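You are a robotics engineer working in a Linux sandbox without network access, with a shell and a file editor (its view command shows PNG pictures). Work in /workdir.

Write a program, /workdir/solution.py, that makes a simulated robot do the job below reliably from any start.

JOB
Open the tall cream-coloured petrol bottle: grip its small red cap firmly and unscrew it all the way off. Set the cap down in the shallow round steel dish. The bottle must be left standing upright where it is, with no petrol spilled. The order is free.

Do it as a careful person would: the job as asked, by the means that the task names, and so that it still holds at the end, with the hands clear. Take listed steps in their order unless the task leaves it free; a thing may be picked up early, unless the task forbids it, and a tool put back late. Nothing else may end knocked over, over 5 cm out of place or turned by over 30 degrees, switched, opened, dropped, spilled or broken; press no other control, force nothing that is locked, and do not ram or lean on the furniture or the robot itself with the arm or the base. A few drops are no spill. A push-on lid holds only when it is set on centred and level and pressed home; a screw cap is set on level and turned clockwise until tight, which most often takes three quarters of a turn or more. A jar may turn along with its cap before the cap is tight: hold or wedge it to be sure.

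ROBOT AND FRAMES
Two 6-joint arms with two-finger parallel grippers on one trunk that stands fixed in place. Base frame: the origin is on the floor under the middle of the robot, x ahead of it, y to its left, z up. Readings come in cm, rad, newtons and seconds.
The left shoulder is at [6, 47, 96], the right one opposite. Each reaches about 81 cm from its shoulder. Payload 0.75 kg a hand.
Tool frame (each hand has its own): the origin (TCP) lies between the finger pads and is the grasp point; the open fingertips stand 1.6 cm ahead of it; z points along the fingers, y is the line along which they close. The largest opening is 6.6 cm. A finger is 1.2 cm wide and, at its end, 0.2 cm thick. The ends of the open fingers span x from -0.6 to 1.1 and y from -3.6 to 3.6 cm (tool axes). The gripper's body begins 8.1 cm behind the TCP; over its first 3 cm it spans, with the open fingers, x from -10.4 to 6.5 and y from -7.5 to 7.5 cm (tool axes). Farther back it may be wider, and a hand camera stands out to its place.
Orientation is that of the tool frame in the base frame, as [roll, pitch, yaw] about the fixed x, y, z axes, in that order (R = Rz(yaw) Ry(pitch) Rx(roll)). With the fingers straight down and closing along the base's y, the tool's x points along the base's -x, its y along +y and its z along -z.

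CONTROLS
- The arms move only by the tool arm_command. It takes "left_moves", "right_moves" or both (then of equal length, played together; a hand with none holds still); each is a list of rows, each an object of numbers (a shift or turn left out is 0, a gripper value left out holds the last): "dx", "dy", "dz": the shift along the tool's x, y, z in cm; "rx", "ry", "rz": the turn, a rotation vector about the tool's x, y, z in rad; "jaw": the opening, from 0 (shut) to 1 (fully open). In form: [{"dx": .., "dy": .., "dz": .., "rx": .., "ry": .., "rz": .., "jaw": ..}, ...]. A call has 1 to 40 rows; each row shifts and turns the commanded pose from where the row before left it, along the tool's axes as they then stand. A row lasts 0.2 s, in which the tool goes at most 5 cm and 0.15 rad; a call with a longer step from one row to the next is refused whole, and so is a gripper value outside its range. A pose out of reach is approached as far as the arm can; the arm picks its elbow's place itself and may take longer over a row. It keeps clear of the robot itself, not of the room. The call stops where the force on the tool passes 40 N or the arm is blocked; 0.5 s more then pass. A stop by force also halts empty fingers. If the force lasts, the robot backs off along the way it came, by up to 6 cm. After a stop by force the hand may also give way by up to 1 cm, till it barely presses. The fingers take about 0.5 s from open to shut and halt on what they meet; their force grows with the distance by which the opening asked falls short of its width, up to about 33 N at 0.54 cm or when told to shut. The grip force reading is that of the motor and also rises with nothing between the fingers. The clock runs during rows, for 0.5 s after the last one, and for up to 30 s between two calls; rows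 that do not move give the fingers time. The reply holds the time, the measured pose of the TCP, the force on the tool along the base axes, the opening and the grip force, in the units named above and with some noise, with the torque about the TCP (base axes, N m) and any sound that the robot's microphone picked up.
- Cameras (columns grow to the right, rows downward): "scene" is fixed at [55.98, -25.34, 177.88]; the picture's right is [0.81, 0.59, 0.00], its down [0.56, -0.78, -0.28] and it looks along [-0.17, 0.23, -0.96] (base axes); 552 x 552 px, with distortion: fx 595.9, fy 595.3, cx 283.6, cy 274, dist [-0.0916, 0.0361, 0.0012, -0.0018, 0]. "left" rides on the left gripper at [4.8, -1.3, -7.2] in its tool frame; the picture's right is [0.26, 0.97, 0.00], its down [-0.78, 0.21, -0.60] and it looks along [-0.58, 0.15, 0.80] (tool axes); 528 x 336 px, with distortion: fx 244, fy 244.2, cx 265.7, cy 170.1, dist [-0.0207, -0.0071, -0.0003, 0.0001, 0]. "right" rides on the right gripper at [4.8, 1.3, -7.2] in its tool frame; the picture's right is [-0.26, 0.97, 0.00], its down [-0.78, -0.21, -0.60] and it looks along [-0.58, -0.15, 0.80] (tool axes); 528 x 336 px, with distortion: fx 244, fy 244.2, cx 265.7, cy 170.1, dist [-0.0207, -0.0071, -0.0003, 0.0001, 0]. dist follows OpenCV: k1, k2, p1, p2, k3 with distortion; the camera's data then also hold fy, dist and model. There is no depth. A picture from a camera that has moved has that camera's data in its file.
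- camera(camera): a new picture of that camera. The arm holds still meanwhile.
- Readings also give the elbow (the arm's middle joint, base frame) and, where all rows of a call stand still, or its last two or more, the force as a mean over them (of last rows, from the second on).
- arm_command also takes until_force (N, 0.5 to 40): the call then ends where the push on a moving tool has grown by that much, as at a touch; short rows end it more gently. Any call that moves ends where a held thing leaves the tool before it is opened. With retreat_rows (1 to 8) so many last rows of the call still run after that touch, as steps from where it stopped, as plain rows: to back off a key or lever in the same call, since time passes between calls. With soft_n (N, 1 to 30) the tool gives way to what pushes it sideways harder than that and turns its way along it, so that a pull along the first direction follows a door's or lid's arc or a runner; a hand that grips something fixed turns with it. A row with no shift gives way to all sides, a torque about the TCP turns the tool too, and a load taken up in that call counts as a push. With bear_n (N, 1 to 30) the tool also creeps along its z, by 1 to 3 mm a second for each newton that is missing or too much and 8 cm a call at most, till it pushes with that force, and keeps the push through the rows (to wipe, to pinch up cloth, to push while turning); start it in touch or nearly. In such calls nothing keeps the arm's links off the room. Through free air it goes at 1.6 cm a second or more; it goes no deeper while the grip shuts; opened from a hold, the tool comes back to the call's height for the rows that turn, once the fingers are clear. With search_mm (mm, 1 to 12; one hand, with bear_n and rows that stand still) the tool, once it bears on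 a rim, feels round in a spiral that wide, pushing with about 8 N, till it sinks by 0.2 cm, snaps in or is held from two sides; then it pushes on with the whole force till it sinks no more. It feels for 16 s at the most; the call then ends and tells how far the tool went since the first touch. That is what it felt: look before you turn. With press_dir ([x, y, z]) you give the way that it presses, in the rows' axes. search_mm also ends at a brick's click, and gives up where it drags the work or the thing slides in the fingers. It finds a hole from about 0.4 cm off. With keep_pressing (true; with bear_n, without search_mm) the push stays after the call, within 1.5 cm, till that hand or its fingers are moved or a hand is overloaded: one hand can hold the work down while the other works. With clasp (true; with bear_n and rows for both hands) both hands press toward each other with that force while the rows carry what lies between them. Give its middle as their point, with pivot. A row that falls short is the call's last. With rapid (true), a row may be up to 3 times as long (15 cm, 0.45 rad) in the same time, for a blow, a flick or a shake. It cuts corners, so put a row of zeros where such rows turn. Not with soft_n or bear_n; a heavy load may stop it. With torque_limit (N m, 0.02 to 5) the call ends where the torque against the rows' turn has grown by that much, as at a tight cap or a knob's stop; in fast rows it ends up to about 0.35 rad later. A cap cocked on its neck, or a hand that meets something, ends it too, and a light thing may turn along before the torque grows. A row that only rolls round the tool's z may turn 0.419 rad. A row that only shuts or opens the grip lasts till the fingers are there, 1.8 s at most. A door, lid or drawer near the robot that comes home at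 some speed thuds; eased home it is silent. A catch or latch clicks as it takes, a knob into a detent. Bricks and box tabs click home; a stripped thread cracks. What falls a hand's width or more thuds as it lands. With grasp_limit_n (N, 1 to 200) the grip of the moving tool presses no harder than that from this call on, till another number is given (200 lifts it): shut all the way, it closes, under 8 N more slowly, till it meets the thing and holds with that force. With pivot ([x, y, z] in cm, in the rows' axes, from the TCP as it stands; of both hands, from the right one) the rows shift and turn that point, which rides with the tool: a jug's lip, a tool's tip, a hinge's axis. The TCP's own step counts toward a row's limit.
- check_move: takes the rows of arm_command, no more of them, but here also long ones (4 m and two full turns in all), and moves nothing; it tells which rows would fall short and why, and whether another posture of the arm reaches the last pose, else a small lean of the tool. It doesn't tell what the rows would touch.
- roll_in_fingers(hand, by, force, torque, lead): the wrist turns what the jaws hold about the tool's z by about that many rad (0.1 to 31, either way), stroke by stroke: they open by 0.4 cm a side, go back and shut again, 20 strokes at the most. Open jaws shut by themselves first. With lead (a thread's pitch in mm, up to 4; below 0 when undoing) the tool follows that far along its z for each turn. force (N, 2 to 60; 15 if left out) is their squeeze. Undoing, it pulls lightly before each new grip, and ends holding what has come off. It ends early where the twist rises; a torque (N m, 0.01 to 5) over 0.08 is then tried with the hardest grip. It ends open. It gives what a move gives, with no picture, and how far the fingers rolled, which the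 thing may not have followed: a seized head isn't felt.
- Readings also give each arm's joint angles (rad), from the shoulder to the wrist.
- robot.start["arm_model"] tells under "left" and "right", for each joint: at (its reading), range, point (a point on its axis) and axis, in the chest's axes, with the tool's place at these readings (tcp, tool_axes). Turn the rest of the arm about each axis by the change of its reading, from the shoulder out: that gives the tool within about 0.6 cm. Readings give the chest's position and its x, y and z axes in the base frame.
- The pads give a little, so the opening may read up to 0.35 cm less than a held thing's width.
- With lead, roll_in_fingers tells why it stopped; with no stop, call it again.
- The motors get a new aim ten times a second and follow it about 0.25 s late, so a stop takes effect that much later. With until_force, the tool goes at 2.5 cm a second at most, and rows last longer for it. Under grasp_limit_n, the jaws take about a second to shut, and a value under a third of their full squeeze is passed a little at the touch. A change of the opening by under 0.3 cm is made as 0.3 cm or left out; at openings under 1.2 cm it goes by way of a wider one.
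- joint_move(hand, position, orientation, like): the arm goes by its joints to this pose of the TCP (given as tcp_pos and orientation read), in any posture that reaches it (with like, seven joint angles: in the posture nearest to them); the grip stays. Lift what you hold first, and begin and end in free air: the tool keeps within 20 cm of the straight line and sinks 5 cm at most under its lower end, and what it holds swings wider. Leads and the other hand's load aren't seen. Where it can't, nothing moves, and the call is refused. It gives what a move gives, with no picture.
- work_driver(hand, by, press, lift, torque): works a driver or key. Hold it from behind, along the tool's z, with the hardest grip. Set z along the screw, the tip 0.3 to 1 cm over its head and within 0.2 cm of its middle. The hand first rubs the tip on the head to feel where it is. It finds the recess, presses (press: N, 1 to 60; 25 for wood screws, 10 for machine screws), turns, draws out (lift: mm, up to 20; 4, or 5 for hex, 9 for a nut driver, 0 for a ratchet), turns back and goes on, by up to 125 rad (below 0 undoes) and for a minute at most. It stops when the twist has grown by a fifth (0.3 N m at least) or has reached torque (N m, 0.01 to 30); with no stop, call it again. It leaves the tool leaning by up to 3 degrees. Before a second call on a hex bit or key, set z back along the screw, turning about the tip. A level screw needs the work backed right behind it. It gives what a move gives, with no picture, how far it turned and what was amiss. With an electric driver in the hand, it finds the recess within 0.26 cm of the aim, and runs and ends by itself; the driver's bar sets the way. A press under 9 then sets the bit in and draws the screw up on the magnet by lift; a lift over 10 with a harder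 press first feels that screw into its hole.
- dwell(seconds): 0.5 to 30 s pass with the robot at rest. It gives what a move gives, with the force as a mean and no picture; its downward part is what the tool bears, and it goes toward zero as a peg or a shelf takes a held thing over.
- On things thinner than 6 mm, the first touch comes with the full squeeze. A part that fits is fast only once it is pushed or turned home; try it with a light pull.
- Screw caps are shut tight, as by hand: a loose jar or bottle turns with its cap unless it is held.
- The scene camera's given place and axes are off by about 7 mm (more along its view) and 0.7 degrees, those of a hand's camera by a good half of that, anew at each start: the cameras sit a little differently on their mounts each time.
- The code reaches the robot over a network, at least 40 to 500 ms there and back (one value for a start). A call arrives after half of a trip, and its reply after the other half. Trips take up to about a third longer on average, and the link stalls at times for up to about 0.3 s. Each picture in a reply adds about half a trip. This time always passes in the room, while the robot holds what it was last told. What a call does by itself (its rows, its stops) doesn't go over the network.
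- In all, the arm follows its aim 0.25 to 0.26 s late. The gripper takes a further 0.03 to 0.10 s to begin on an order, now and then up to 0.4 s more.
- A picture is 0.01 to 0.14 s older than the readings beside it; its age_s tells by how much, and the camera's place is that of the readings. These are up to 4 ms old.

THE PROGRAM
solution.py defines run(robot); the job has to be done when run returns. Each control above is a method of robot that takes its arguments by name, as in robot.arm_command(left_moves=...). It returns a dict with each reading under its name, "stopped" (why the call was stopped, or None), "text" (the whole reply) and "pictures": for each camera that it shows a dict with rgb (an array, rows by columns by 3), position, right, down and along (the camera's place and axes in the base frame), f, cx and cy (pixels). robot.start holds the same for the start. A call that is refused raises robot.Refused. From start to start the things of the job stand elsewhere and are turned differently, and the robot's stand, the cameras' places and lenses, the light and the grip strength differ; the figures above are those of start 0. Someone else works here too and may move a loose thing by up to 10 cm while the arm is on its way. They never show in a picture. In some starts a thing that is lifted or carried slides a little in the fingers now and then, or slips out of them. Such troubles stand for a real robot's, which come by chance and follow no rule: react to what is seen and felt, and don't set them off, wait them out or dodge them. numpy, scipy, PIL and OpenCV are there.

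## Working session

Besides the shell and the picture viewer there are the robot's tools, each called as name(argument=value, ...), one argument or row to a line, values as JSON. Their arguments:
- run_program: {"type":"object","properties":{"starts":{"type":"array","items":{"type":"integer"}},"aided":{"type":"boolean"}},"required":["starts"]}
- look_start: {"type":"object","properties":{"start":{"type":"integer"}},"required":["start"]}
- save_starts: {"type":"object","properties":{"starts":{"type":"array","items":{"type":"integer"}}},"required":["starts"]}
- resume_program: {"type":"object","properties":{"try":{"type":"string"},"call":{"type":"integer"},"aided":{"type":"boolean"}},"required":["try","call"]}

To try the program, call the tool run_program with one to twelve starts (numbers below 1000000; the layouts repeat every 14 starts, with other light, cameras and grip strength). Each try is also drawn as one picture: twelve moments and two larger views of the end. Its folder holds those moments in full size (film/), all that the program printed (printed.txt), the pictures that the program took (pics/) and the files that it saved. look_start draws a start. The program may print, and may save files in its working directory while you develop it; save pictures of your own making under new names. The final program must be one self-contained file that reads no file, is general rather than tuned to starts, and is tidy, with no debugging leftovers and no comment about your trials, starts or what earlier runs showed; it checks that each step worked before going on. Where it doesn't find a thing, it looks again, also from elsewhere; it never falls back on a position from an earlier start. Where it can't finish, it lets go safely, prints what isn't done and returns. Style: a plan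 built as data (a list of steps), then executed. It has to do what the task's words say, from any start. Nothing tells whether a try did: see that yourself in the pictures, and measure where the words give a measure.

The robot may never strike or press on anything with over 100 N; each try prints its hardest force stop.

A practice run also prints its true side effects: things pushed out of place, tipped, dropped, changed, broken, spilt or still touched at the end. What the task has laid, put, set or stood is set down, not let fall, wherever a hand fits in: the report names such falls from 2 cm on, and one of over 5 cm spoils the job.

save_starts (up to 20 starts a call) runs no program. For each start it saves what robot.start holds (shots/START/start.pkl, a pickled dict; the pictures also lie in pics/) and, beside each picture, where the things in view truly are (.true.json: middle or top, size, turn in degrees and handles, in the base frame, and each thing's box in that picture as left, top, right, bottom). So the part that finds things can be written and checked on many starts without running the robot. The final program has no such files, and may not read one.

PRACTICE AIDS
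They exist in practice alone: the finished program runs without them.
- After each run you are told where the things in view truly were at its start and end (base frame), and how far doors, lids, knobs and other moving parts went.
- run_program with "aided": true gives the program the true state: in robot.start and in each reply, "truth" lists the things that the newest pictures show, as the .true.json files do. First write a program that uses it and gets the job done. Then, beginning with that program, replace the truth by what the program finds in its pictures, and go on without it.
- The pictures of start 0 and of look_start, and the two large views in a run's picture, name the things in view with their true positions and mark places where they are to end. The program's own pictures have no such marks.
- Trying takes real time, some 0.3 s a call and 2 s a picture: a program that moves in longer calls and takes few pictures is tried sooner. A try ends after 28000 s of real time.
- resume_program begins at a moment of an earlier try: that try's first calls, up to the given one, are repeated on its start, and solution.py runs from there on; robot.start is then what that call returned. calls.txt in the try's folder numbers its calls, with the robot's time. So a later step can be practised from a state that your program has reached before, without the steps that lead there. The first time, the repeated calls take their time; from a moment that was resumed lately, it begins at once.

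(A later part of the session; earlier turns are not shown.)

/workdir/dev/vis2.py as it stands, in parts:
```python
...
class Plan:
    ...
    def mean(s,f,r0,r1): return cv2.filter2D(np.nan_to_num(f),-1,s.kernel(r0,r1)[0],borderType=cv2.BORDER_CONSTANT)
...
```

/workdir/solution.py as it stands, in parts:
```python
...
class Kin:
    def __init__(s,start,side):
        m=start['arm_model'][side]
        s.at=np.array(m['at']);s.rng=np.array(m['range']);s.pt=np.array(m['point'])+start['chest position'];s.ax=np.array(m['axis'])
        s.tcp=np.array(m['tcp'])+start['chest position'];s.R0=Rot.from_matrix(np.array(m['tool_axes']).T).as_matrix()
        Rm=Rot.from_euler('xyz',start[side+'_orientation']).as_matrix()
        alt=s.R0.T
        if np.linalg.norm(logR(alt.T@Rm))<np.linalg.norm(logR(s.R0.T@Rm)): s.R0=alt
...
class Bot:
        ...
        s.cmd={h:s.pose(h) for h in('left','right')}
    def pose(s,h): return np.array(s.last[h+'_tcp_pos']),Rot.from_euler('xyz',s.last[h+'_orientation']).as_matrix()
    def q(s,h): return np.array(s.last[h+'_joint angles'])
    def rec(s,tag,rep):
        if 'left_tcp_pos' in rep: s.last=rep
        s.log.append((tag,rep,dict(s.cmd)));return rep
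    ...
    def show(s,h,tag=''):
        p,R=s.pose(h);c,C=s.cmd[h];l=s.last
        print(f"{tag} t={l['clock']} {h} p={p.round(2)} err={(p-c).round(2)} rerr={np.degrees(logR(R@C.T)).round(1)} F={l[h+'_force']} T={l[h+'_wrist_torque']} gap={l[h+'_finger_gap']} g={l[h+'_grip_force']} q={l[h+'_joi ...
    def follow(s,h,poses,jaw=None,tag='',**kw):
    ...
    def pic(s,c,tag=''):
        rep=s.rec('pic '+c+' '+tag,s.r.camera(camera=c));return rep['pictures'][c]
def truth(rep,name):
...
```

View /workdir/m1.png

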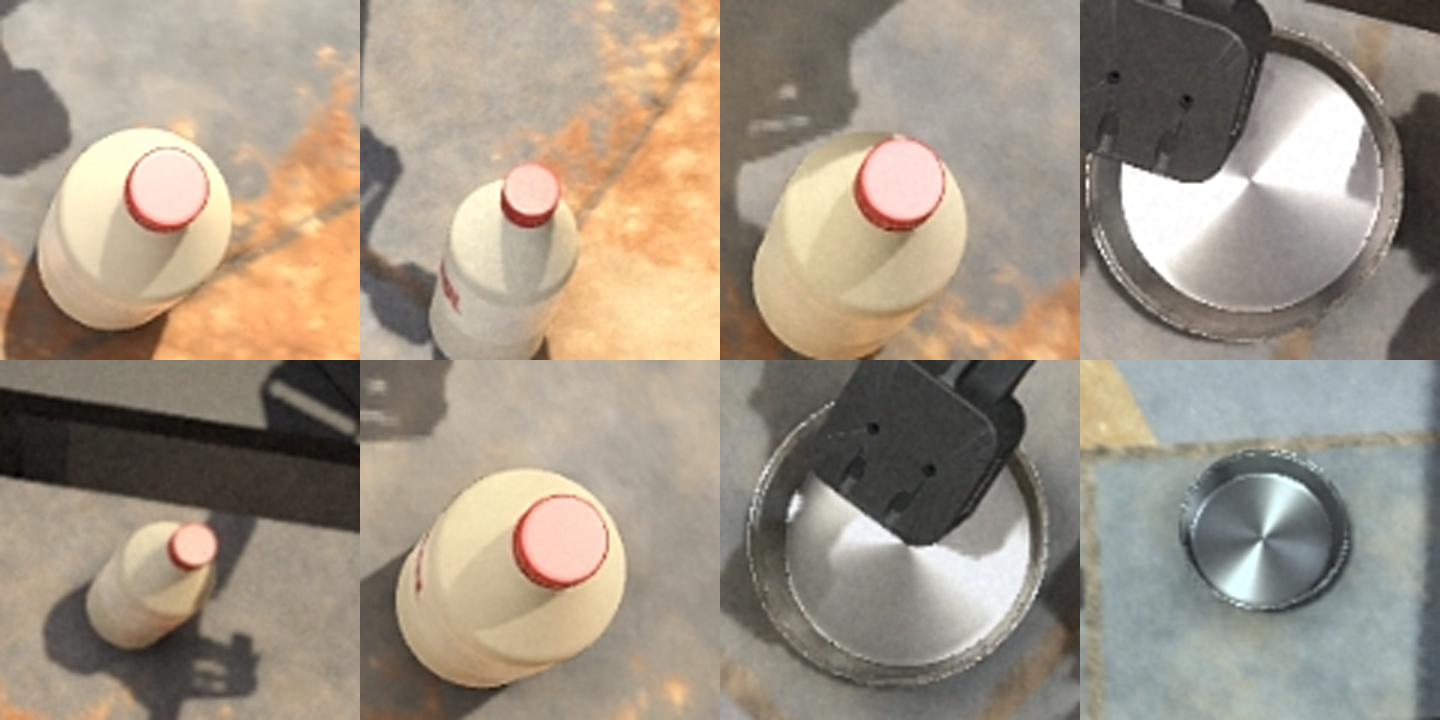

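```bash
cd /workdir/dev; cat > main.py <<'EOF'
"""Unscrew the red cap of the petrol bottle and set it down in the steel dish.

The left hand holds the bottle by its conical shoulder. The right hand takes the
cap from the side and swings round the bottle's axis, stroke by stroke, until a
light pull lifts the cap off. The scene camera finds things roughly; each hand
steers the last centimetres by its own camera. Lengths are in cm, angles in rad.
"""
from collections import namedtuple
from itertools import product

import cv2
import numpy as np
from numpy.linalg import norm
from scipy import ndimage
from scipy.spatial.transform import Rotation

UP = np.array([0.0, 0.0, 1.0])
DEG = np.pi / 180

# The things of the job.
BENCH_Z = 78.0
BENCH_AREA = ((26, -65), (78, 55))
CAP_Z = BENCH_Z + 24.3
CAP_R, CAP_H = 1.7, 1.6
COLLAR_H = 0.22
COLLAR_DROP = 1.2               # from the middle of the tight cap to the red collar under it
BOTTLE_PROFILE = ((BENCH_Z + 16.5, BENCH_Z + 22.5), (4.1, 1.7))     # heights, radii
DISH_FLOOR_R, DISH_FLOOR_H = 6.25, 0.3
DISH_RIM_R, DISH_RIM_H = 7.3, 4.2

# The hands.
FULL_GAP = 6.6
PINCH = np.array([0.4, 0.0, 0.2])       # where a held cap sits, in the tool frame
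HOLD_BELOW_CAP = 4.1
HOLD_PITCH = -8 * DEG
PULL = 1.8
FINGER_OUTLINE = np.array([[1.73, 1.83, -2.5], [1.06, -0.11, 1.3], [0.07, -0.12, 1.3], [-1.63, 0.33, -3.5]])
HAND_BOXES = (((-2, 2), (-4, 4), (-4, 0)), ((-3, 6.5), (-6, 6), (-8, -6)), ((-10.4, 6.5), (-7.5, 7.5), (-11, -8)),
              ((-15, 0), (-3.5, 3.5), (-16, -9)), ((-5, 5), (-5, 5), (-24, -11)))
HAND_POINTS = np.array([p for box in HAND_BOXES for p in product(*(np.linspace(*span, 5) for span in box))])

Pose = namedtuple("Pose", "p R")
CapFit = namedtuple("CapFit", "centre drop quality strength")
Stroke = namedtuple("Stroke", "pitch first last")
Step = namedtuple("Step", "name action tries")


class Trouble(Exception):
    """A step did not work."""


# ---------------------------------------------------------------- geometry

def unit(v):
    return v / norm(v, axis=-1, keepdims=True)


def level(heading):
    return np.array([np.cos(heading), np.sin(heading), 0.0])


def bearing(v):
    return np.arctan2(v[1], v[0])


def turn(vector):
    return Rotation.from_rotvec(vector).as_matrix()


def turn_of(R):
    return Rotation.from_matrix(R).as_rotvec()


def hand_axes(heading, pitch, camera_up=False):
    """Tool axes for fingers that point along heading, dip by pitch and close in the level."""
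    z = level(heading) * np.cos(pitch) - UP * np.sin(pitch)
    y = level(heading + (-np.pi / 2 if camera_up else np.pi / 2))
    return np.column_stack([np.cross(y, z), y, z])


def pinch_pose(point, heading, pitch):
    R = hand_axes(heading, pitch)
    return Pose(point - R @ PINCH, R)


def shifted(pose, by):
    return Pose(pose.p + by, pose.R)


def bottle_clearance(pose, bottle):
    points = pose.p + HAND_POINTS @ pose.R.T
    beside = norm(points[:, :2] - bottle[:2], axis=1) - np.interp(points[:, 2], *BOTTLE_PROFILE)
    return np.maximum(beside, points[:, 2] - CAP_Z - CAP_H / 2).min()


def dish_clearance(pose, dish):
    points = pose.p + HAND_POINTS @ pose.R.T
    beside = abs(norm(points[:, :2] - dish[:2], axis=1) - (DISH_FLOOR_R + DISH_RIM_R) / 2) - 0.7
    return np.maximum(beside, points[:, 2] - BENCH_Z - DISH_RIM_H).min()


# ---------------------------------------------------------------- pictures

class View:
    """A picture with its camera's data."""

    def __init__(self, picture):
        self.rgb = np.asarray(picture["rgb"], np.float32)
        self.pos = np.array(picture["position"], float)
        self.R = Rotation.from_matrix(np.column_stack([picture[k] for k in ("right", "down", "along")])).as_matrix()
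        self.K = np.array([[picture["f"], 0, picture["cx"]], [0, picture.get("fy", picture["f"]), picture["cy"]], [0, 0, 1.0]])
        self.dist = np.array(picture.get("dist", np.zeros(5)), float)
        r, g, b = np.moveaxis(cv2.GaussianBlur(self.rgb, (0, 0), 0.6), 2, 0)
        self.red_excess = np.maximum(r - g - 1.2 * np.maximum(g - b, 0), 0)
        self.red = self.red_excess / (r + g + b + 40)
        self.light = np.log(self.rgb.mean(2) + 15)

    def pixel(self, points):
        c = (points - self.pos) @ self.R
        x, y = (c[..., i] / np.maximum(c[..., 2], 1e-3) for i in (0, 1))
        k1, k2, p1, p2, k3 = self.dist
        r2 = np.minimum(x * x + y * y, 3)
        g = 1 + r2 * (k1 + r2 * (k2 + r2 * k3))
        u = x * g + 2 * p1 * x * y + p2 * (r2 + 2 * x * x)
        v = y * g + p1 * (r2 + 2 * y * y) + 2 * p2 * x * y
        return np.stack([u * self.K[0, 0] + self.K[0, 2], v * self.K[1, 1] + self.K[1, 2]], -1)

    def ray(self, pixel):
        x, y = cv2.undistortPoints(np.array(pixel, float).reshape(1, 1, 2), self.K, self.dist).ravel()
        return unit(self.R @ [x, y, 1])

    def cream(self):
        r, g, b = np.moveaxis(cv2.GaussianBlur(self.rgb, (0, 0), 1) + 8, 2, 0)
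        return ramp(r / g, 1.25, 1.17) * ramp(g / b, 0.98, 1.04) * ramp(g, 45, 70)


def ramp(value, zero, one):
    return np.clip((value - zero) / (one - zero), 0, 1)


def sample(image, pixels):
    return ndimage.map_coordinates(image, [pixels[..., 1], pixels[..., 0]], order=1, cval=np.nan)


def fall(image, pixels, normals, reach):
    """By how much the image falls across each pixel, along its normal."""
    return np.nan_to_num(sample(image, pixels - reach * normals) - sample(image, pixels + reach * normals))


def edge_normals(view, points, tangents):
    pixels = view.pixel(points)
    along = unit(view.pixel(points + 0.01 * tangents) - pixels)
    return pixels, np.column_stack([along[:, 1], -along[:, 0]])


def finger_offset(views):
    """How far from their places the open fingers appear in (view, pose) pairs, in tool axes, and how well."""
    points, tangents = [], []
    for side in (1, -1):
        corners = (FINGER_OUTLINE + [0, FULL_GAP / 2, 0]) * [1, side, 1]
        for a, b, count in zip(corners, corners[1:], (20, 8, 20)):
            points.append(a + np.linspace(0.1, 0.9, count)[:, None] * (b - a))
            tangents.append(np.tile(side * (b - a), (count, 1)))
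    points, tangents = np.concatenate(points), np.concatenate(tangents)
    offset, best = np.zeros(3), 0.0
    for span, count, blur in ((1.3, 21, 1.5), (0.24, 9, 0.8), (0.08, 9, 0.6)):
        shifts = offset + np.array(list(product(np.linspace(-span, span, count), repeat=3)))
        score = np.zeros(len(shifts))
        for view, pose in views:
            pixels, normals = edge_normals(view, pose.p + (points + offset) @ pose.R.T, tangents @ pose.R.T)
            normals *= np.sign(normals[24] @ (pixels[72] - pixels[24]))
            moved = view.pixel(pose.p + (points + shifts[:, None]) @ pose.R.T)
            bright = cv2.GaussianBlur(view.rgb.max(2), (0, 0), blur)
            rise = -fall(bright, moved, normals, 1.6 * blur) / (np.nan_to_num(sample(bright, pixels + 12 * normals), nan=255) + 40)
            score += np.tanh(3 * rise).mean(1) / len(views)
        offset, best = shifts[score.argmax()], score.max()
    return offset, best


def front_arc(view, centre, angles):
    """Points round the cap's upright axis, at angles from the side that faces the camera."""
    facing = bearing(view.pos - centre) + np.asarray(angles)
    return CAP_R * np.column_stack([np.cos(facing), np.sin(facing), np.zeros(len(facing))])


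def cap_edges(view, centre, drop, lean=np.eye(3)):
    """Edge points of the cap and, last, of the collar: offsets, pixels and the way in which the red ends."""
    limb = np.arccos(min(CAP_R / norm((view.pos - centre)[:2]), 0.99))
    near = np.linspace(-0.8, 0.8, 24) * limb
    far = np.pi + np.linspace(-0.8, 0.8, 24) * (np.pi - limb)
    edges = []
    for angle in (limb, -limb):
        out = front_arc(view, centre, np.full(14, angle))
        edges.append((out + np.outer(np.linspace(-0.65, 0.65, 14), UP), np.tile(UP, (14, 1)), out))
    arcs = [(far, CAP_H / 2, 1)] if view.pos[2] > centre[2] + CAP_H / 2 else []
    arcs += [(near, CAP_H / 2, 1), (near, -CAP_H / 2, -1), (near, COLLAR_H / 2 - drop, 1), (near, -COLLAR_H / 2 - drop, -1)]
    for angles, height, way in arcs:
        edges.append((front_arc(view, centre, angles) + height * UP, front_arc(view, centre, angles + np.pi / 2),
                      np.tile(way * UP, (24, 1))))
    points, tangents, outward = (np.concatenate(part) @ lean.T for part in zip(*edges))
    pixels, normals = edge_normals(view, centre + points, tangents)
    normals *= np.sign(((view.pixel(centre + points + 0.01 * outward) - pixels) * normals).sum(1))[:, None]
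    return points, pixels, normals


def fit_cap(view, guess, drop):
    """Lay the outline of cap and collar on the picture, starting within a centimetre of the guess's ray."""
    rows, columns = view.red.shape
    down, across = np.gradient(cv2.GaussianBlur(view.red, (0, 0), 0.8))
    span = int(min(30, 0.8 * view.K[0, 0] / max((guess - view.pos) @ view.R[:, 2], 1)))
    shifts = np.array(list(product(range(-span, span + 1), repeat=2)))[:, None]
    found = []
    for scale, tried in product(np.exp(np.linspace(-0.25, 0.25, 15)), (drop, drop + 0.15)):
        centre = view.pos + (guess - view.pos) * scale
        _, pixels, normals = cap_edges(view, centre, tried)
        u, v = np.moveaxis(np.round(pixels).astype(int) + shifts, 2, 0)
        inside = (u >= 0) & (u < columns) & (v >= 0) & (v < rows)
        slope = across[v * inside, u * inside] * normals[:, 0] + down[v * inside, u * inside] * normals[:, 1]
        score = -(slope.clip(-0.06, 0.06) * inside).sum(1)
        ray = view.ray(view.pixel(centre) + shifts[score.argmax(), 0])
        found.append((score.max(), view.pos + ray * norm(centre - view.pos), tried))
    strength, centre, drop = max(found, key=lambda entry: entry[0])

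    sight, roll = unit(centre - view.pos), 0.0
    for width in (2.4, 2.0, 1.6, 1.6):
        points, pixels, normals = cap_edges(view, centre, drop, turn(sight * roll))
        steps = np.arange(-width, width + 0.01, 0.2)
        falls = fall(view.red_excess, pixels[:, None] + steps[:, None] * normals[:, None], normals[:, None], 0.8)
        miss = steps[(falls * (1 - 0.3 * (steps / width) ** 2)).argmax(1)]
        contrast = fall(view.red, pixels + miss[:, None] * normals, normals, 1.5)
        on_collar = (np.arange(len(points)) >= len(points) - 48)[:, None]
        J = np.column_stack([((view.pixel(centre + points + 0.01 * way) - pixels) * normals).sum(1) / 0.01
                             for way in (*np.eye(3), -UP * on_collar, np.cross(sight, points))])
        change = np.zeros(5)
        for _ in range(6):
            weight = ramp(contrast, 0, 0.1) / (1 + ((miss - J @ change) / 0.6) ** 2)
            change = np.linalg.solve(J.T @ (weight[:, None] * J) + np.diag([1, 1, 1, 10, 300]), J.T @ (weight * miss))
        centre, drop, roll = centre + change[:3], drop + change[3], roll + change[4]
    return CapFit(centre, drop, np.mean((abs(miss - J @ change) < 1) & (contrast > 0.04)), strength)


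def red_blobs(view, threshold):
    """For each red patch: where a cap would be that looks so large."""
    mask = cv2.morphologyEx((view.red > threshold).astype(np.uint8), cv2.MORPH_OPEN, np.ones((7, 7), np.uint8))
    _, _, stats, middles = cv2.connectedComponentsWithStats(mask)
    for area, middle in zip(stats[1:, cv2.CC_STAT_AREA], middles[1:]):
        ray = view.ray(middle)
        outline = cap_edges(view, view.pos + 20 * ray, COLLAR_DROP)[1][:-48].astype(np.float32)
        yield view.pos + 20 * ray * np.sqrt(cv2.contourArea(cv2.convexHull(outline)) / area)


def find_cap_near(view, guess, within, drop=COLLAR_DROP):
    """The cap on the bottle in a close picture, or None."""
    seeds = []
    for seed in [s for threshold in (0.25, 0.15, 0.35) for s in red_blobs(view, threshold)] + [guess]:
        if norm(seed - guess) < within + 2 and abs(seed[2] - CAP_Z) < 4 and all(norm(seed - s) > 0.8 for s in seeds):
            seeds.append(seed)
    fits = [fit_cap(view, seed, drop) for seed in seeds]
    fits = [f for f in fits if f.quality > 0.55 and f.strength > 3.5 and norm(f.centre - guess) < within]
    return max(fits, key=lambda f: f.strength, default=None)


def bare_neck(view, centre):
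    """How much bare neck shows between the held cap and the collar; None if the cap is not seen."""
    depths = np.arange(0, 3.6, 0.04)
    points = centre + front_arc(view, centre, np.linspace(-0.4, 0.4, 9)) - depths[:, None, None] * UP
    red = np.median(np.nan_to_num(sample(view.red, view.pixel(points))), axis=1)
    on_cap = np.median(red[depths < 0.4])
    if on_cap < 0.12:
        return None
    bare = red < 0.5 * on_cap
    first = bare.argmax()
    if not bare[first] or depths[first] > CAP_H / 2 + 0.5:
        return 0.0
    return 0.04 * np.append(bare[first:], False).argmin()


class Overhead:
    """Pictures redrawn as seen from straight above, in level planes."""

    def __init__(self, view, area, per_cm):
        self.view, self.per_cm = view, per_cm
        self.x, self.y = np.meshgrid(*(np.arange(low, high, 1 / per_cm) for low, high in zip(*area)))

    def plane(self, image, z):
        pixels = self.view.pixel(np.dstack([self.x, self.y, np.full(self.x.shape, z)])).astype(np.float32)
        return cv2.remap(image, pixels[..., 0], pixels[..., 1], cv2.INTER_LINEAR, borderValue=np.nan)

    def ring_mean(self, plane, inner, outer, weight=np.ones_like):
        reach = np.arange(-int(outer * self.per_cm), int(outer * self.per_cm) + 1) / self.per_cm
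        x, y = np.meshgrid(reach, reach)
        ring = (np.hypot(x, y) >= inner) & (np.hypot(x, y) <= outer)
        kernel = (ring * weight(np.arctan2(y, x)) / ring.sum()).astype(np.float32)
        return cv2.filter2D(np.nan_to_num(plane).astype(np.float32), -1, kernel, borderType=cv2.BORDER_CONSTANT)

    def circle(self, plane, radius, faint):
        """How well the edges run round each place at this radius, from -1 to 1."""
        gy, gx = np.gradient(cv2.GaussianBlur(plane, (0, 0), 0.8) * self.per_cm)
        power = gx * gx + gy * gy + faint ** 2
        band = (radius - 0.32, radius + 0.32)
        return (self.ring_mean((gx * gx - gy * gy) / power, *band, lambda a: np.cos(2 * a))
                + self.ring_mean(2 * gx * gy / power, *band, lambda a: np.sin(2 * a)))

    def red_disc(self, z):
        red = self.plane(self.view.red, z)
        tinted = ramp(red, 0.01, 0.07)
        return ((self.ring_mean(tinted, 0, 1.2) + 2 * self.ring_mean(tinted, 1.2, 1.8)) / 3
                * (1 - self.ring_mean(tinted, 2.5, 3.3)) * self.circle(red, CAP_R, 0.05).clip(0))

    def best(self, score, z):
        i = np.unravel_index(score.argmax(), score.shape)
        return np.array([self.x[i], self.y[i], z]), float(score[i])


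def around(point, reach):
    return point[:2] - reach, point[:2] + reach


def find_bottle(view):
    """The most likely place of a red cap over a cream shoulder, and its score."""
    top = Overhead(view, BENCH_AREA, 5)
    shoulder = top.ring_mean(top.plane(view.cream(), CAP_Z - 8), 2.5, 3.7)
    return top.best(top.red_disc(CAP_Z + 0.3) * (0.3 + shoulder), CAP_Z)


def find_dish(view, area=BENCH_AREA, rises=(0,)):
    """The most likely place of the dish's floor, by the circles of floor and rim, and its score."""
    top = Overhead(view, (np.array(area[0]) - 8, np.array(area[1]) + 8), 4)
    inside = (top.x >= area[0][0]) & (top.x <= area[1][0]) & (top.y >= area[0][1]) & (top.y <= area[1][1])
    found = []
    for rise in rises:
        floor = top.plane(view.light, BENCH_Z + DISH_FLOOR_H + rise)
        rim = top.plane(view.light, BENCH_Z + DISH_RIM_H + rise)
        seen = (top.ring_mean(np.isfinite(floor), DISH_FLOOR_R - 0.3, DISH_FLOOR_R + 0.3)
                + top.ring_mean(np.isfinite(rim), DISH_RIM_R - 0.3, DISH_RIM_R + 0.3))
        circles = (top.circle(floor, DISH_FLOOR_R, 0.15) + top.circle(rim, DISH_RIM_R, 0.15)) / np.sqrt(2 * np.maximum(seen, 1))
        bright = top.ring_mean(ramp(floor, 3.9, 4.4) - 1, 0, DISH_FLOOR_R) * 0.5 + 1
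        found.append(top.best(circles * bright * inside, BENCH_Z + DISH_FLOOR_H))
    return max(found, key=lambda entry: entry[1])


def find_loose_cap(view, bottle, area=BENCH_AREA):
    """The most likely place of a cap that lies on the bench or in the dish, and its score."""
    top = Overhead(view, area, 5)
    z = BENCH_Z + 1.3
    score = top.red_disc(z)
    for height in np.arange(BENCH_Z, CAP_Z + 1):
        on_axis = np.array([bottle[0], bottle[1], height])
        if height < view.pos[2] - 1:
            behind = view.pos + (on_axis - view.pos) * (view.pos[2] - z) / (view.pos[2] - height)
            score[np.hypot(top.x - behind[0], top.y - behind[1]) < 4.5] = 0
    return top.best(score, z)


# ---------------------------------------------------------------- arms

class Arm:
    """One arm: its kinematics, its moves and its camera."""

    STRAIGHT_HAND = np.array([[0, 0, 1], [0, 1, 0], [-1, 0, 0]], float)

    def __init__(self, job, side):
        self.job, self.side = job, side
        start = job.robot.start
        model = start["arm_model"][side]
        shoulder, elbow, wrist = (np.array(model["point"][i]) for i in (1, 3, 5))
        self.shoulder = shoulder + start["chest position"]
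        self.upper, self.fore, self.hand = norm(elbow - shoulder), norm(wrist - elbow), norm(model["tcp"] - wrist)
        self.lowest_lift = np.arcsin((elbow - shoulder)[2] / self.upper) + model["at"][1] - model["range"][1][1]
        self.rest = Pose(self.shoulder + [24, 0, 20], hand_axes(0, np.pi / 2))
        self.aim = self.pose
        self.camera_offset = np.zeros(3)
        self.finger_views = [(View(start["pictures"][side]), self.pose)]

    @property
    def pose(self):
        reading = self.job.reading
        return Pose(np.array(reading[self.side + "_tcp_pos"], float),
                    Rotation.from_euler("xyz", reading[self.side + "_orientation"]).as_matrix())

    @property
    def gap(self):
        return self.job.reading[self.side + "_finger_gap"]

    @property
    def pinch(self):
        return self.pose.p + self.pose.R @ PINCH

    def heading_to(self, point):
        return bearing(point - self.shoulder)

    def joints(self, pose):
        """Swing, lift of the upper arm and of the forearm, and the wrist's roll, bend and roll."""
        wrist = pose.p - self.hand * pose.R[:, 2] - self.shoulder
        reach, a, b = norm(wrist), self.upper, self.fore
        rise = np.arcsin(wrist[2] / reach)
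        upper = rise + np.arccos(np.clip((a * a + reach * reach - b * b) / (2 * a * reach), -1, 1))
        fore = rise - np.arccos(np.clip((b * b + reach * reach - a * a) / (2 * b * reach), -1, 1))
        M = (turn(UP * bearing(wrist)) @ turn([0, -fore, 0])).T @ pose.R @ self.STRAIGHT_HAND.T
        return np.array([bearing(wrist), upper, fore,
                         np.arctan2(M[1, 0], -M[2, 0]), np.arccos(np.clip(M[0, 0], -1, 1)), np.arctan2(M[0, 1], M[0, 2])])

    def pose_at(self, joints):
        swing, upper, fore, roll, bend, twist = joints
        wrist = (self.shoulder + level(swing) * (self.upper * np.cos(upper) + self.fore * np.cos(fore))
                 + UP * (self.upper * np.sin(upper) + self.fore * np.sin(fore)))
        R = (Rotation.from_euler("ZY", [swing, -fore]) * Rotation.from_euler("XYX", [roll, bend, twist])).as_matrix()
        return Pose(wrist + self.hand * R[:, 0], R @ self.STRAIGHT_HAND)

    def reaches(self, pose, elbow=25 * DEG):
        """Whether the pose lies clear of the joints' limits, the stretched elbow and the straight wrist."""
        _, upper, fore, roll, bend, twist = self.joints(pose)
        return (elbow < upper - fore < 2.7 and upper > self.lowest_lift + 0.03
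                and 0.2 < bend < 2.1 and max(abs(roll), abs(twist)) < 2.7)

    def follow(self, poses, gap=None):
        """Command these poses, one a row. Returns why the arm stopped, or None."""
        for first in range(0, len(poses), 40):
            rows = []
            for pose in poses[first:first + 40]:
                change = np.concatenate([self.aim.R.T @ (pose.p - self.aim.p), turn_of(self.aim.R.T @ pose.R)])
                rows.append(dict(zip(("dx", "dy", "dz", "rx", "ry", "rz"), map(float, change))))
                if gap is not None:
                    rows[-1]["jaw"] = float(gap / FULL_GAP)
                self.aim = pose
            stopped = self.job.note(self.job.robot.arm_command(**{self.side + "_moves": rows}))["stopped"]
            if stopped:
                self.aim = self.pose
                return stopped
        return None

    def line_to(self, goal, step=1.5):
        swing = turn_of(goal.R @ self.aim.R.T)
        count = int(max(norm(goal.p - self.aim.p) / step, norm(swing) / 0.07)) + 1
        return [Pose(self.aim.p + t * (goal.p - self.aim.p), turn(t * swing) @ self.aim.R) for t in np.arange(1, count + 1) / count]

    def sweep(self, start, goal):
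        """The poses on the way by the joints."""
        a, b = self.joints(start), self.joints(goal)
        count = int(abs(b - a).max() / 0.1) + 1
        while True:
            poses = [start] + [self.pose_at(a + t * (b - a)) for t in np.arange(1, count + 1) / count]
            if count > 200 or all(norm(q.p - p.p) < 3 and norm(turn_of(p.R.T @ q.R)) < 0.12 for p, q in zip(poses, poses[1:])):
                return poses[1:]
            count += count // 4 + 1

    def run(self, poses):
        stopped = self.follow(poses + poses[-1:])
        if stopped:
            raise Trouble(f"the {self.side} arm stopped: {stopped}")

    def move(self, goal, step=1.5):
        self.run(self.line_to(goal, step))

    def settle(self, goal, within=0.15):
        """Move in a line, and make up for the soft joints' lag until the hand reads the goal."""
        self.move(goal, 1.0)
        for _ in range(3):
            miss = goal.p - self.pose.p
            if norm(miss) < within or norm(self.aim.p + miss - goal.p) > 1.6:
                break
            self.move(shifted(self.aim, miss))

    def set_gap(self, gap):
        self.follow([self.aim] * 3, gap)

    def look(self):
        view = self.job.look(self.side)
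        view.pos = view.pos - self.pose.R @ self.camera_offset
        return view

    def calibrate(self):
        """Find where the camera really sits, from where it sees the open fingers."""
        self.finger_views.append((self.job.look(self.side), self.pose))
        self.camera_offset, score = finger_offset(self.finger_views)
        if score < 0.25:
            raise Trouble(f"the {self.side} camera does not make out its fingers")

    def lower_to_touch(self, expected_z):
        """Go down until the hand no longer follows, then take the pressure off."""
        self.move(shifted(self.aim, UP * min(-0.6, expected_z + 2 - self.pose.p[2])), 0.7)
        free_lag = self.pose.p[2] - self.aim.p[2]
        while self.pose.p[2] > expected_z - 2.5:
            if self.follow([shifted(self.aim, -0.35 * UP)] * 2):
                return
            lag = self.pose.p[2] - self.aim.p[2]
            free_lag = min(free_lag, lag)
            if lag > free_lag + 0.7:
                self.move(Pose(self.pose.p, self.aim.R))
                return
        raise Trouble("nothing was felt under the hand")


# ---------------------------------------------------------------- the job

class Job:
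    def __init__(self, robot):
        self.robot, self.reading = robot, robot.start
        self.left, self.right = Arm(self, "left"), Arm(self, "right")
        self.bottle = self.dish = None
        self.hold_heading = None
        self.drop = COLLAR_DROP
        self.carrier = None

    def note(self, reply):
        if "left_tcp_pos" in reply:
            self.reading = reply
        return reply

    def look(self, camera):
        return View(self.note(self.robot.camera(camera=camera))["pictures"][camera])

    def clearance(self, pose):
        room = [10.0]
        if self.bottle is not None:
            room.append(bottle_clearance(pose, self.bottle))
        if self.dish is not None:
            room.append(dish_clearance(pose, self.dish) + 2)
        return min(room)

    def travel(self, arm, goal):
        """Go by the joints, over a detour where the direct way passes close to the bottle or the dish."""
        def raised(pose):
            return shifted(pose, UP * max(0, CAP_Z + 8 - pose.p[2]))

        def drawn_back(pose):
            return shifted(pose, 8 * unit((arm.shoulder - pose.p) * [1, 1, 0]) + 4 * UP)

        start, ways = arm.aim, []
        enough = min(4, self.clearance(start), self.clearance(goal)) - 0.3
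        for vias in ([], [drawn_back(start)], [drawn_back(goal)], [raised(start)], [raised(goal)],
                     [drawn_back(start), drawn_back(goal)], [raised(drawn_back(start)), raised(drawn_back(goal))], [arm.rest]):
            if all(arm.reaches(via, 15 * DEG) for via in vias):
                stops = [start] + vias + [goal]
                poses = [pose for a, b in zip(stops, stops[1:]) for pose in arm.sweep(a, b)]
                ways.append((min(enough, *map(self.clearance, poses)), poses))
                if ways[-1][0] >= enough:
                    break
        arm.run(max(ways, key=lambda way: way[0])[1])

    # Finding things

    def clear_view(self):
        for arm in (self.left, self.right):
            arm.move(arm.rest, 3)
            arm.calibrate()

    def find_things(self):
        view = self.look("scene")
        (bottle, bottle_score), (dish, dish_score) = find_bottle(view), find_dish(view)
        print("scene", bottle, bottle_score, dish, dish_score)
        if bottle_score < 0.15 or dish_score < 0.35:
            raise Trouble("not found")
        self.bottle, self.dish = bottle, dish

    def see_cap(self, arm, guess, within):
        fit = find_cap_near(arm.look(), guess, within, self.drop)
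        print("  cap", arm.side, fit and (fit.centre, arm.pose.R.T @ (fit.centre - arm.pose.p), np.array(fit[1:])))
        if fit is None:
            raise Trouble(f"the {arm.side} camera does not see the cap")
        self.drop = max(COLLAR_DROP, min(fit.drop, 2.2))
        return fit.centre

    # Holding the bottle

    def hold_pose(self, cap, back=0.0, above=0.0):
        return Pose(cap + (above - HOLD_BELOW_CAP) * UP - back * level(self.hold_heading),
                    hand_axes(self.hold_heading, HOLD_PITCH, camera_up=True))

    def hold_bottle(self):
        arm = self.left
        for self.hold_heading in np.arange(-90, -50, 5) * DEG:
            if arm.reaches(self.hold_pose(self.bottle), 35 * DEG):
                break
        self.travel(arm, self.hold_pose(self.bottle, 13, 7))
        cap = self.see_cap(arm, self.bottle, 13)
        for back, above in ((9, 1.8), (5, 1.8), (2.5, 1.5), (0, 1.2)):
            arm.settle(self.hold_pose(cap, back, above), 0.15 + back / 15)
            cap = self.see_cap(arm, cap, 2.5)
        arm.settle(self.hold_pose(cap))
        arm.set_gap(0)
        print("  hold gap", arm.gap)
        if not 3.4 < arm.gap < 6.2:
            raise Trouble("the fingers missed the bottle's shoulder")
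        self.bottle = np.array([cap[0], cap[1], CAP_Z])

    def release_bottle(self):
        arm = self.left
        arm.move(Pose(arm.pose.p, arm.aim.R))
        arm.set_gap(FULL_GAP)
        arm.move(shifted(arm.aim, 1.5 * UP - level(self.hold_heading)), 0.5)
        arm.move(shifted(arm.aim, 4 * UP - 11 * level(self.hold_heading)))
        self.travel(arm, arm.rest)

    # Unscrewing

    def plan_stroke(self, cap):
        """The pitch and the run of headings that turn the cap farthest in one grip."""
        arm, options = self.right, []
        headings = arm.heading_to(cap) + np.arange(-34, 35, 2) * DEG
        for elbow in (25 * DEG, 15 * DEG):
            for pitch in np.arange(35, -1, -5) * DEG:
                first = None
                for heading in headings:
                    fits = heading > self.hold_heading + 100 * DEG and all(
                        arm.reaches(pinch_pose(cap + rise * UP, heading, pitch), elbow) for rise in (0, PULL))
                    first = (heading if first is None else first) if fits else None
                    if fits and heading - first > 9 * DEG:
                        options.append(Stroke(pitch, first, heading))
            if options:
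                return max(options, key=lambda s: s.last - s.first + 0.4 * s.pitch + 0.01 * s.last)
        raise Trouble("the cap is out of the right arm's reach")

    def swing(self, pitch, start, goal, step):
        """The poses from one (cap, heading) to another, with the cap between the pads."""
        count = int(abs(goal[1] - start[1]) / step) + 2
        return [pinch_pose(start[0] + t * (goal[0] - start[0]), start[1] + t * (goal[1] - start[1]), pitch)
                for t in np.arange(1, count + 1) / count]

    def centre_on_cap(self, cap, heading, pitch):
        arm = self.right
        for _ in range(4):
            cap = self.see_cap(arm, cap, 2.5)
            miss = arm.pose.R.T @ (cap - arm.pinch)
            if (abs(miss) < [0.25, 0.2, 0.35]).all():
                break
            arm.move(Pose(arm.aim.p + cap - arm.pinch, hand_axes(heading, pitch)), 0.5)
        return cap

    def unscrew_cap(self):
        arm = self.right
        stroke = self.plan_stroke(self.bottle)
        pose = pinch_pose(self.bottle, (stroke.first + stroke.last) / 2, stroke.pitch)
        self.travel(arm, shifted(pose, -10 * pose.R[:, 2]))
        cap = self.see_cap(arm, self.bottle, 4)
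        pitch, first, last = self.plan_stroke(cap)
        print("  stroke", np.degrees([pitch, first, last]), norm((cap - arm.shoulder)[:2]))
        pose = pinch_pose(cap, last, pitch)
        self.travel(arm, shifted(pose, -5 * pose.R[:, 2]))
        cap = self.see_cap(arm, cap, 2.5)
        arm.settle(pinch_pose(cap, last, pitch), 0.3)
        at_last = at_first = self.centre_on_cap(cap, last, pitch)
        turned = 0.0
        while turned < 8 * np.pi:
            arm.run(self.swing(pitch, (at_last, last), (at_first, first), 5 * DEG))
            at_first = self.centre_on_cap(at_first, first, pitch)
            bare_before = self.drop - (CAP_H + COLLAR_H) / 2
            arm.set_gap(0)
            if not self.holds_cap(arm):
                raise Trouble("the fingers missed the cap")
            arm.run(self.swing(pitch, (at_first, first), (at_last, last), 3 * DEG))
            turned += last - first
            arm.move(shifted(arm.aim, PULL * UP), 0.4)
            bare = bare_neck(arm.look(), arm.pinch)
            print("  turned", np.degrees(turned), "bare", bare_before, bare, "rise", arm.pinch - at_last, arm.gap)
            if bare is not None and bare > bare_before + 0.7:
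                self.carrier = arm
                return
            arm.move(pinch_pose(at_last, last, pitch), 0.6)
            arm.set_gap(5.6)
            at_last = self.see_cap(arm, at_last, 2.5)
        raise Trouble("the cap does not come off")

    def holds_cap(self, arm):
        return 1.0 < arm.gap < 4.0

    def lift_cap(self):
        arm = self.right
        side = arm.aim.R[:, 1]
        arm.move(Pose(arm.aim.p + 2.2 * UP, turn(-6 * DEG * side) @ arm.aim.R), 0.5)
        arm.move(shifted(arm.aim, UP - 8 * np.cross(side, UP)), 1.0)
        if not self.holds_cap(arm):
            raise Trouble("the cap was lost")

    # Setting the cap down

    def plan_reach_down(self, arm, spots):
        """The best (spot, heading, pitch) for reaching down to one of these spots, or None."""
        options = []
        for (rank, spot), aside, pitch in product(enumerate(spots), np.arange(-60, 61, 10) * DEG, np.arange(45, 86, 5) * DEG):
            heading = arm.heading_to(spot) + aside
            poses = [pinch_pose(spot + rise * UP, heading, pitch) for rise in (0, 7)]
            if all(arm.reaches(pose) for pose in poses):
                bottle = min(bottle_clearance(pose, self.bottle) for pose in poses)
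                dish = dish_clearance(poses[0], self.dish)
                if bottle > 1 and dish > 0.3:
                    worth = min(bottle, 5) + 2 * min(dish, 1.8) - abs(aside) - 3 * abs(pitch - 62 * DEG) - 0.6 * (rank > 0)
                    options.append((worth, spot, heading, pitch))
        return max(options, key=lambda option: option[0])[1:] if options else None

    def dish_spots(self):
        middle = self.dish + 1.5 * UP
        return [middle] + [middle + 2 * level(angle) for angle in np.arange(6) * np.pi / 3]

    def place_cap(self):
        arm = self.carrier
        dish, score = find_dish(self.look("scene"))
        print("  dish scene", dish, score)
        if score > 0.35:
            self.dish = dish
        for back, above in ((9, 13), (3, 8)):
            spot, heading, pitch = self.plan_reach_down(arm, self.dish_spots())
            print("  place", spot, np.degrees([heading, pitch]))
            self.travel(arm, pinch_pose(spot + above * UP - back * level(heading), heading, pitch))
            dish, score = find_dish(arm.look(), around(self.dish, 13), (-1, 0, 1))
            print("  dish hand", dish, score)
            if score > 0.3:
                self.dish = dish
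        spot, heading, pitch = self.plan_reach_down(arm, self.dish_spots())
        arm.move(pinch_pose(spot + 6 * UP, heading, pitch))
        arm.look()
        arm.lower_to_touch(pinch_pose(spot, heading, pitch).p[2])
        print("  touch", arm.pinch - spot)
        arm.look()
        arm.set_gap(5)
        arm.move(shifted(arm.aim, 7 * UP), 1.0)
        arm.look()
        arm.move(shifted(arm.aim, 5 * UP - 6 * level(heading)))
        arm.look()
        self.carrier = None

    def finish(self):
        self.travel(self.right, self.right.rest)
        view = self.look("scene")
        print("  end", find_loose_cap(view, self.bottle), find_dish(view))


PLAN = [
    Step("clear the view", Job.clear_view, 1),
    Step("find the bottle and the dish", Job.find_things, 1),
    Step("hold the bottle", Job.hold_bottle, 1),
    Step("unscrew the cap", Job.unscrew_cap, 1),
    Step("lift the cap away", Job.lift_cap, 1),
    Step("let go of the bottle", Job.release_bottle, 1),
    Step("set the cap down in the dish", Job.place_cap, 1),
    Step("finish", Job.finish, 1),
]


def run(robot):
    job = Job(robot)
    for step in PLAN:
        print(step.name)
        try:
            step.action(job)
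        except Trouble as trouble:
            print("NOT DONE", trouble)
            return
EOF
cat > rec.py <<'EOF'


# ---- development recorder
import pickle as _pk, traceback as _tb
_run = run
class _Rec:
    def __init__(s, robot):
        s._r = robot; s.start = robot.start; s.Refused = robot.Refused; s.log = [('start', {}, robot.start)]; s.n = 0; s.prev = {}
    def __getattr__(s, name):
        def call(**kw):
            rep = getattr(s._r, name)(**kw); s.n += 1
            s.log.append((name, kw, {k: v for k, v in rep.items() if k != 'pictures' or name == 'camera'}))
            if name == 'arm_command':
                h = 'left' if 'left_moves' in kw else 'right'
                extra = [l for l in rep['text'].split('\n') if not l.startswith(('left_', 'right_', 'clock', 'chest', 'right joints', 'left joints'))]
                print(f"      #{s.n} t={rep['clock']} {h[0]} n={len(kw[h+'_moves'])} p={rep[h+'_tcp_pos']} F={norm(rep[h+'_force']):.0f} gap={rep[h+'_finger_gap']}", rep['stopped'] or '', *extra)
            elif name == 'camera':
                t = {x['name'][:3]: (x['centre'], x.get('yaw'), x.get('tilt')) for x in rep.get('truth', []) if x['name'] in ('lid', 'petrol bottle', 'screw dish')}
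                ch = {k: v for k, v in t.items() if s.prev.get(k) != v}; s.prev.update(t)
                print(f"      #{s.n} pic {kw['camera']}", ch or '')
            return rep
        return call
def run(robot):
    np.set_printoptions(precision=2, suppress=True, linewidth=200)
    r = _Rec(robot)
    try:
        _run(r)
    except Exception:
        print(_tb.format_exc())
    finally:
        _pk.dump(r.log, open('log.pkl', 'wb'))
EOF
cat > t8.py <<'EOF'
from main import *
import pickle,json,time
np.set_printoptions(precision=2,suppress=True,linewidth=200)
offs=pickle.load(open('offs.pkl','rb'))
class R: pass
E=[];D=[];B=[]
for i in range(80):
    s=pickle.load(open(f'../shots/{i}/start.pkl','rb'));r=R();r.start=s;j=Job(r)
    t={x['name']:x for x in json.load(open(f'../shots/{i}/pics/000_scene.true.json'))['things']}
    if i<30:
      for a in(j.left,j.right):
        t0=time.time();o,sc=finger_offset(a.finger_views);E.append([i,*(o-offs[i,a.side]),sc,time.time()-t0])
    if i==0:print(j.left.joints(j.left.pose),j.right.joints(j.right.pose),j.left.pose_at(j.left.joints(j.left.pose)),j.left.pose,j.left.lowest_lift,j.left.upper,j.left.fore,j.left.hand)
    v=View(s['pictures']['scene'])
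    p,a=find_dish(v);D.append((i,norm(p[:2]-t['screw dish']['centre'][:2]),a))
    p,a=find_bottle(v);B.append((i,norm(p[:2]-t['lid']['centre'][:2]),a,find_loose_cap(v,p)[1]))
    if i<14:
        j.bottle=np.array(t['lid']['centre']);j.dish=np.array([*t['screw dish']['centre'][:2],78.3]);j.hold_heading=-np.pi/2
        t0=time.time();st=j.plan_stroke(j.bottle);sp,h,pi=j.plan_reach_down(j.right,j.dish_spots())
        print(i,round(norm((j.bottle-j.right.shoulder)[:2]),1),np.degrees(st),sp-j.dish,np.degrees([h,pi]),bottle_clearance(pinch_pose(sp,h,pi),j.bottle).round(1),dish_clearance(pinch_pose(sp,h,pi),j.dish).round(1),round(time.time()-t0,1))
E=np.array(E);print(E.mean(0),E.std(0),abs(E).max(0),E[:,4].min())
for A in(D,B):
    A=np.array(A);print(A[np.argsort(A[:,2])[:4]]);print('max',A.max(0))
EOF
python3 t8.py; cat main.py rec.py > ../solution.py
```

```text
[-1.06  0.92  0.45  0.    2.03 -1.06] [ 1.04  1.14  0.42 -0.    2.    1.04] Pose(p=array([ 28.11,   7.47, 113.32]), R=array([[-1.  ,  0.  , -0.  ],
       [ 0.  ,  1.  ,  0.01],
       [ 0.  ,  0.01, -1.  ]])) Pose(p=array([ 28.11,   7.47, 113.32]), R=array([[-1.  ,  0.  , -0.  ],
       [ 0.  ,  1.  ,  0.01],
       [ 0.  ,  0.01, -1.  ]])) 0.15289794297113146 30.585337990612427 29.997448224807393 19.972115561452174
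0 67.4 [35.   10.94 78.94] [0.  0.  1.5] [ 3.66 80.  ] 5.5 1.4 0.2
1 58.3 [35.   15.09 83.09] [0.  0.  1.5] [32.21 80.  ] 6.8 1.4 0.2
2 74.9 [20.   50.36 82.36] [0.  0.  1.5] [45.16 70.  ] 15.5 1.1 0.2
3 61.8 [35.   21.06 89.06] [0.  0.  1.5] [ 5.67 80.  ] 4.8 1.4 0.2
4 63.2 [35.   26.43 94.43] [0.  0.  1.5] [44.25 80.  ] 6.5 1.4 0.2
5 71.9 [25.   27.91 83.91] [0.  0.  1.5] [42.35 80.  ] 10.1 1.4 0.2
6 69.8 [25.   21.92 89.92] [0.  0.  1.5] [24.87 80.  ] 27.0 1.4 0.2
7 71.2 [25.   22.77 82.77] [0.  0.  1.5] [26.68 80.  ] 20.2 1.4 0.2
8 63.1 [35.   10.22 78.22] [0.  0.  1.5] [20.68 80.  ] 13.7 1.4 0.2
9 70.2 [ 25.    34.25 102.25] [0.  0.  1.5] [41.58 80.  ] 20.4 1.4 0.2
10 72.2 [25.   25.53 77.53] [0.  0.  1.5] [31.92 80.  ] 12.6 1.4 0.2
11 73.5 [20.   34.06 82.06] [0.  0.  1.5] [49.7 80. ] 10.4 1.4 0.2
12 73.1 [25.   36.09 76.09] [0.  0.  1.5] [47.02 80.  ] 5.3 1.4 0.2
13 66.5 [35.   18.71 86.71] [0.  0.  1.5] [38.54 80.  ] 7.1 1.4 0.2
[14.5   0.    0.02  0.    0.79  0.18] [8.66 0.01 0.01 0.02 0.05 0.02] [29.    0.02  0.03  0.05  0.88  0.26] 0.6174394488334656
[[74.    0.21  0.42]
 [31.    0.81  0.43]
 [79.    0.7   0.46]
 [23.    0.89  0.49]]
max [79.    2.17  0.8 ]
[[14.    1.    0.18  0.05]
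 [44.    0.72  0.2   0.03]
 [22.    1.4   0.29  0.09]
 [47.    0.51  0.38  0.  ]]
max [79.    2.06  1.14  0.22]
```

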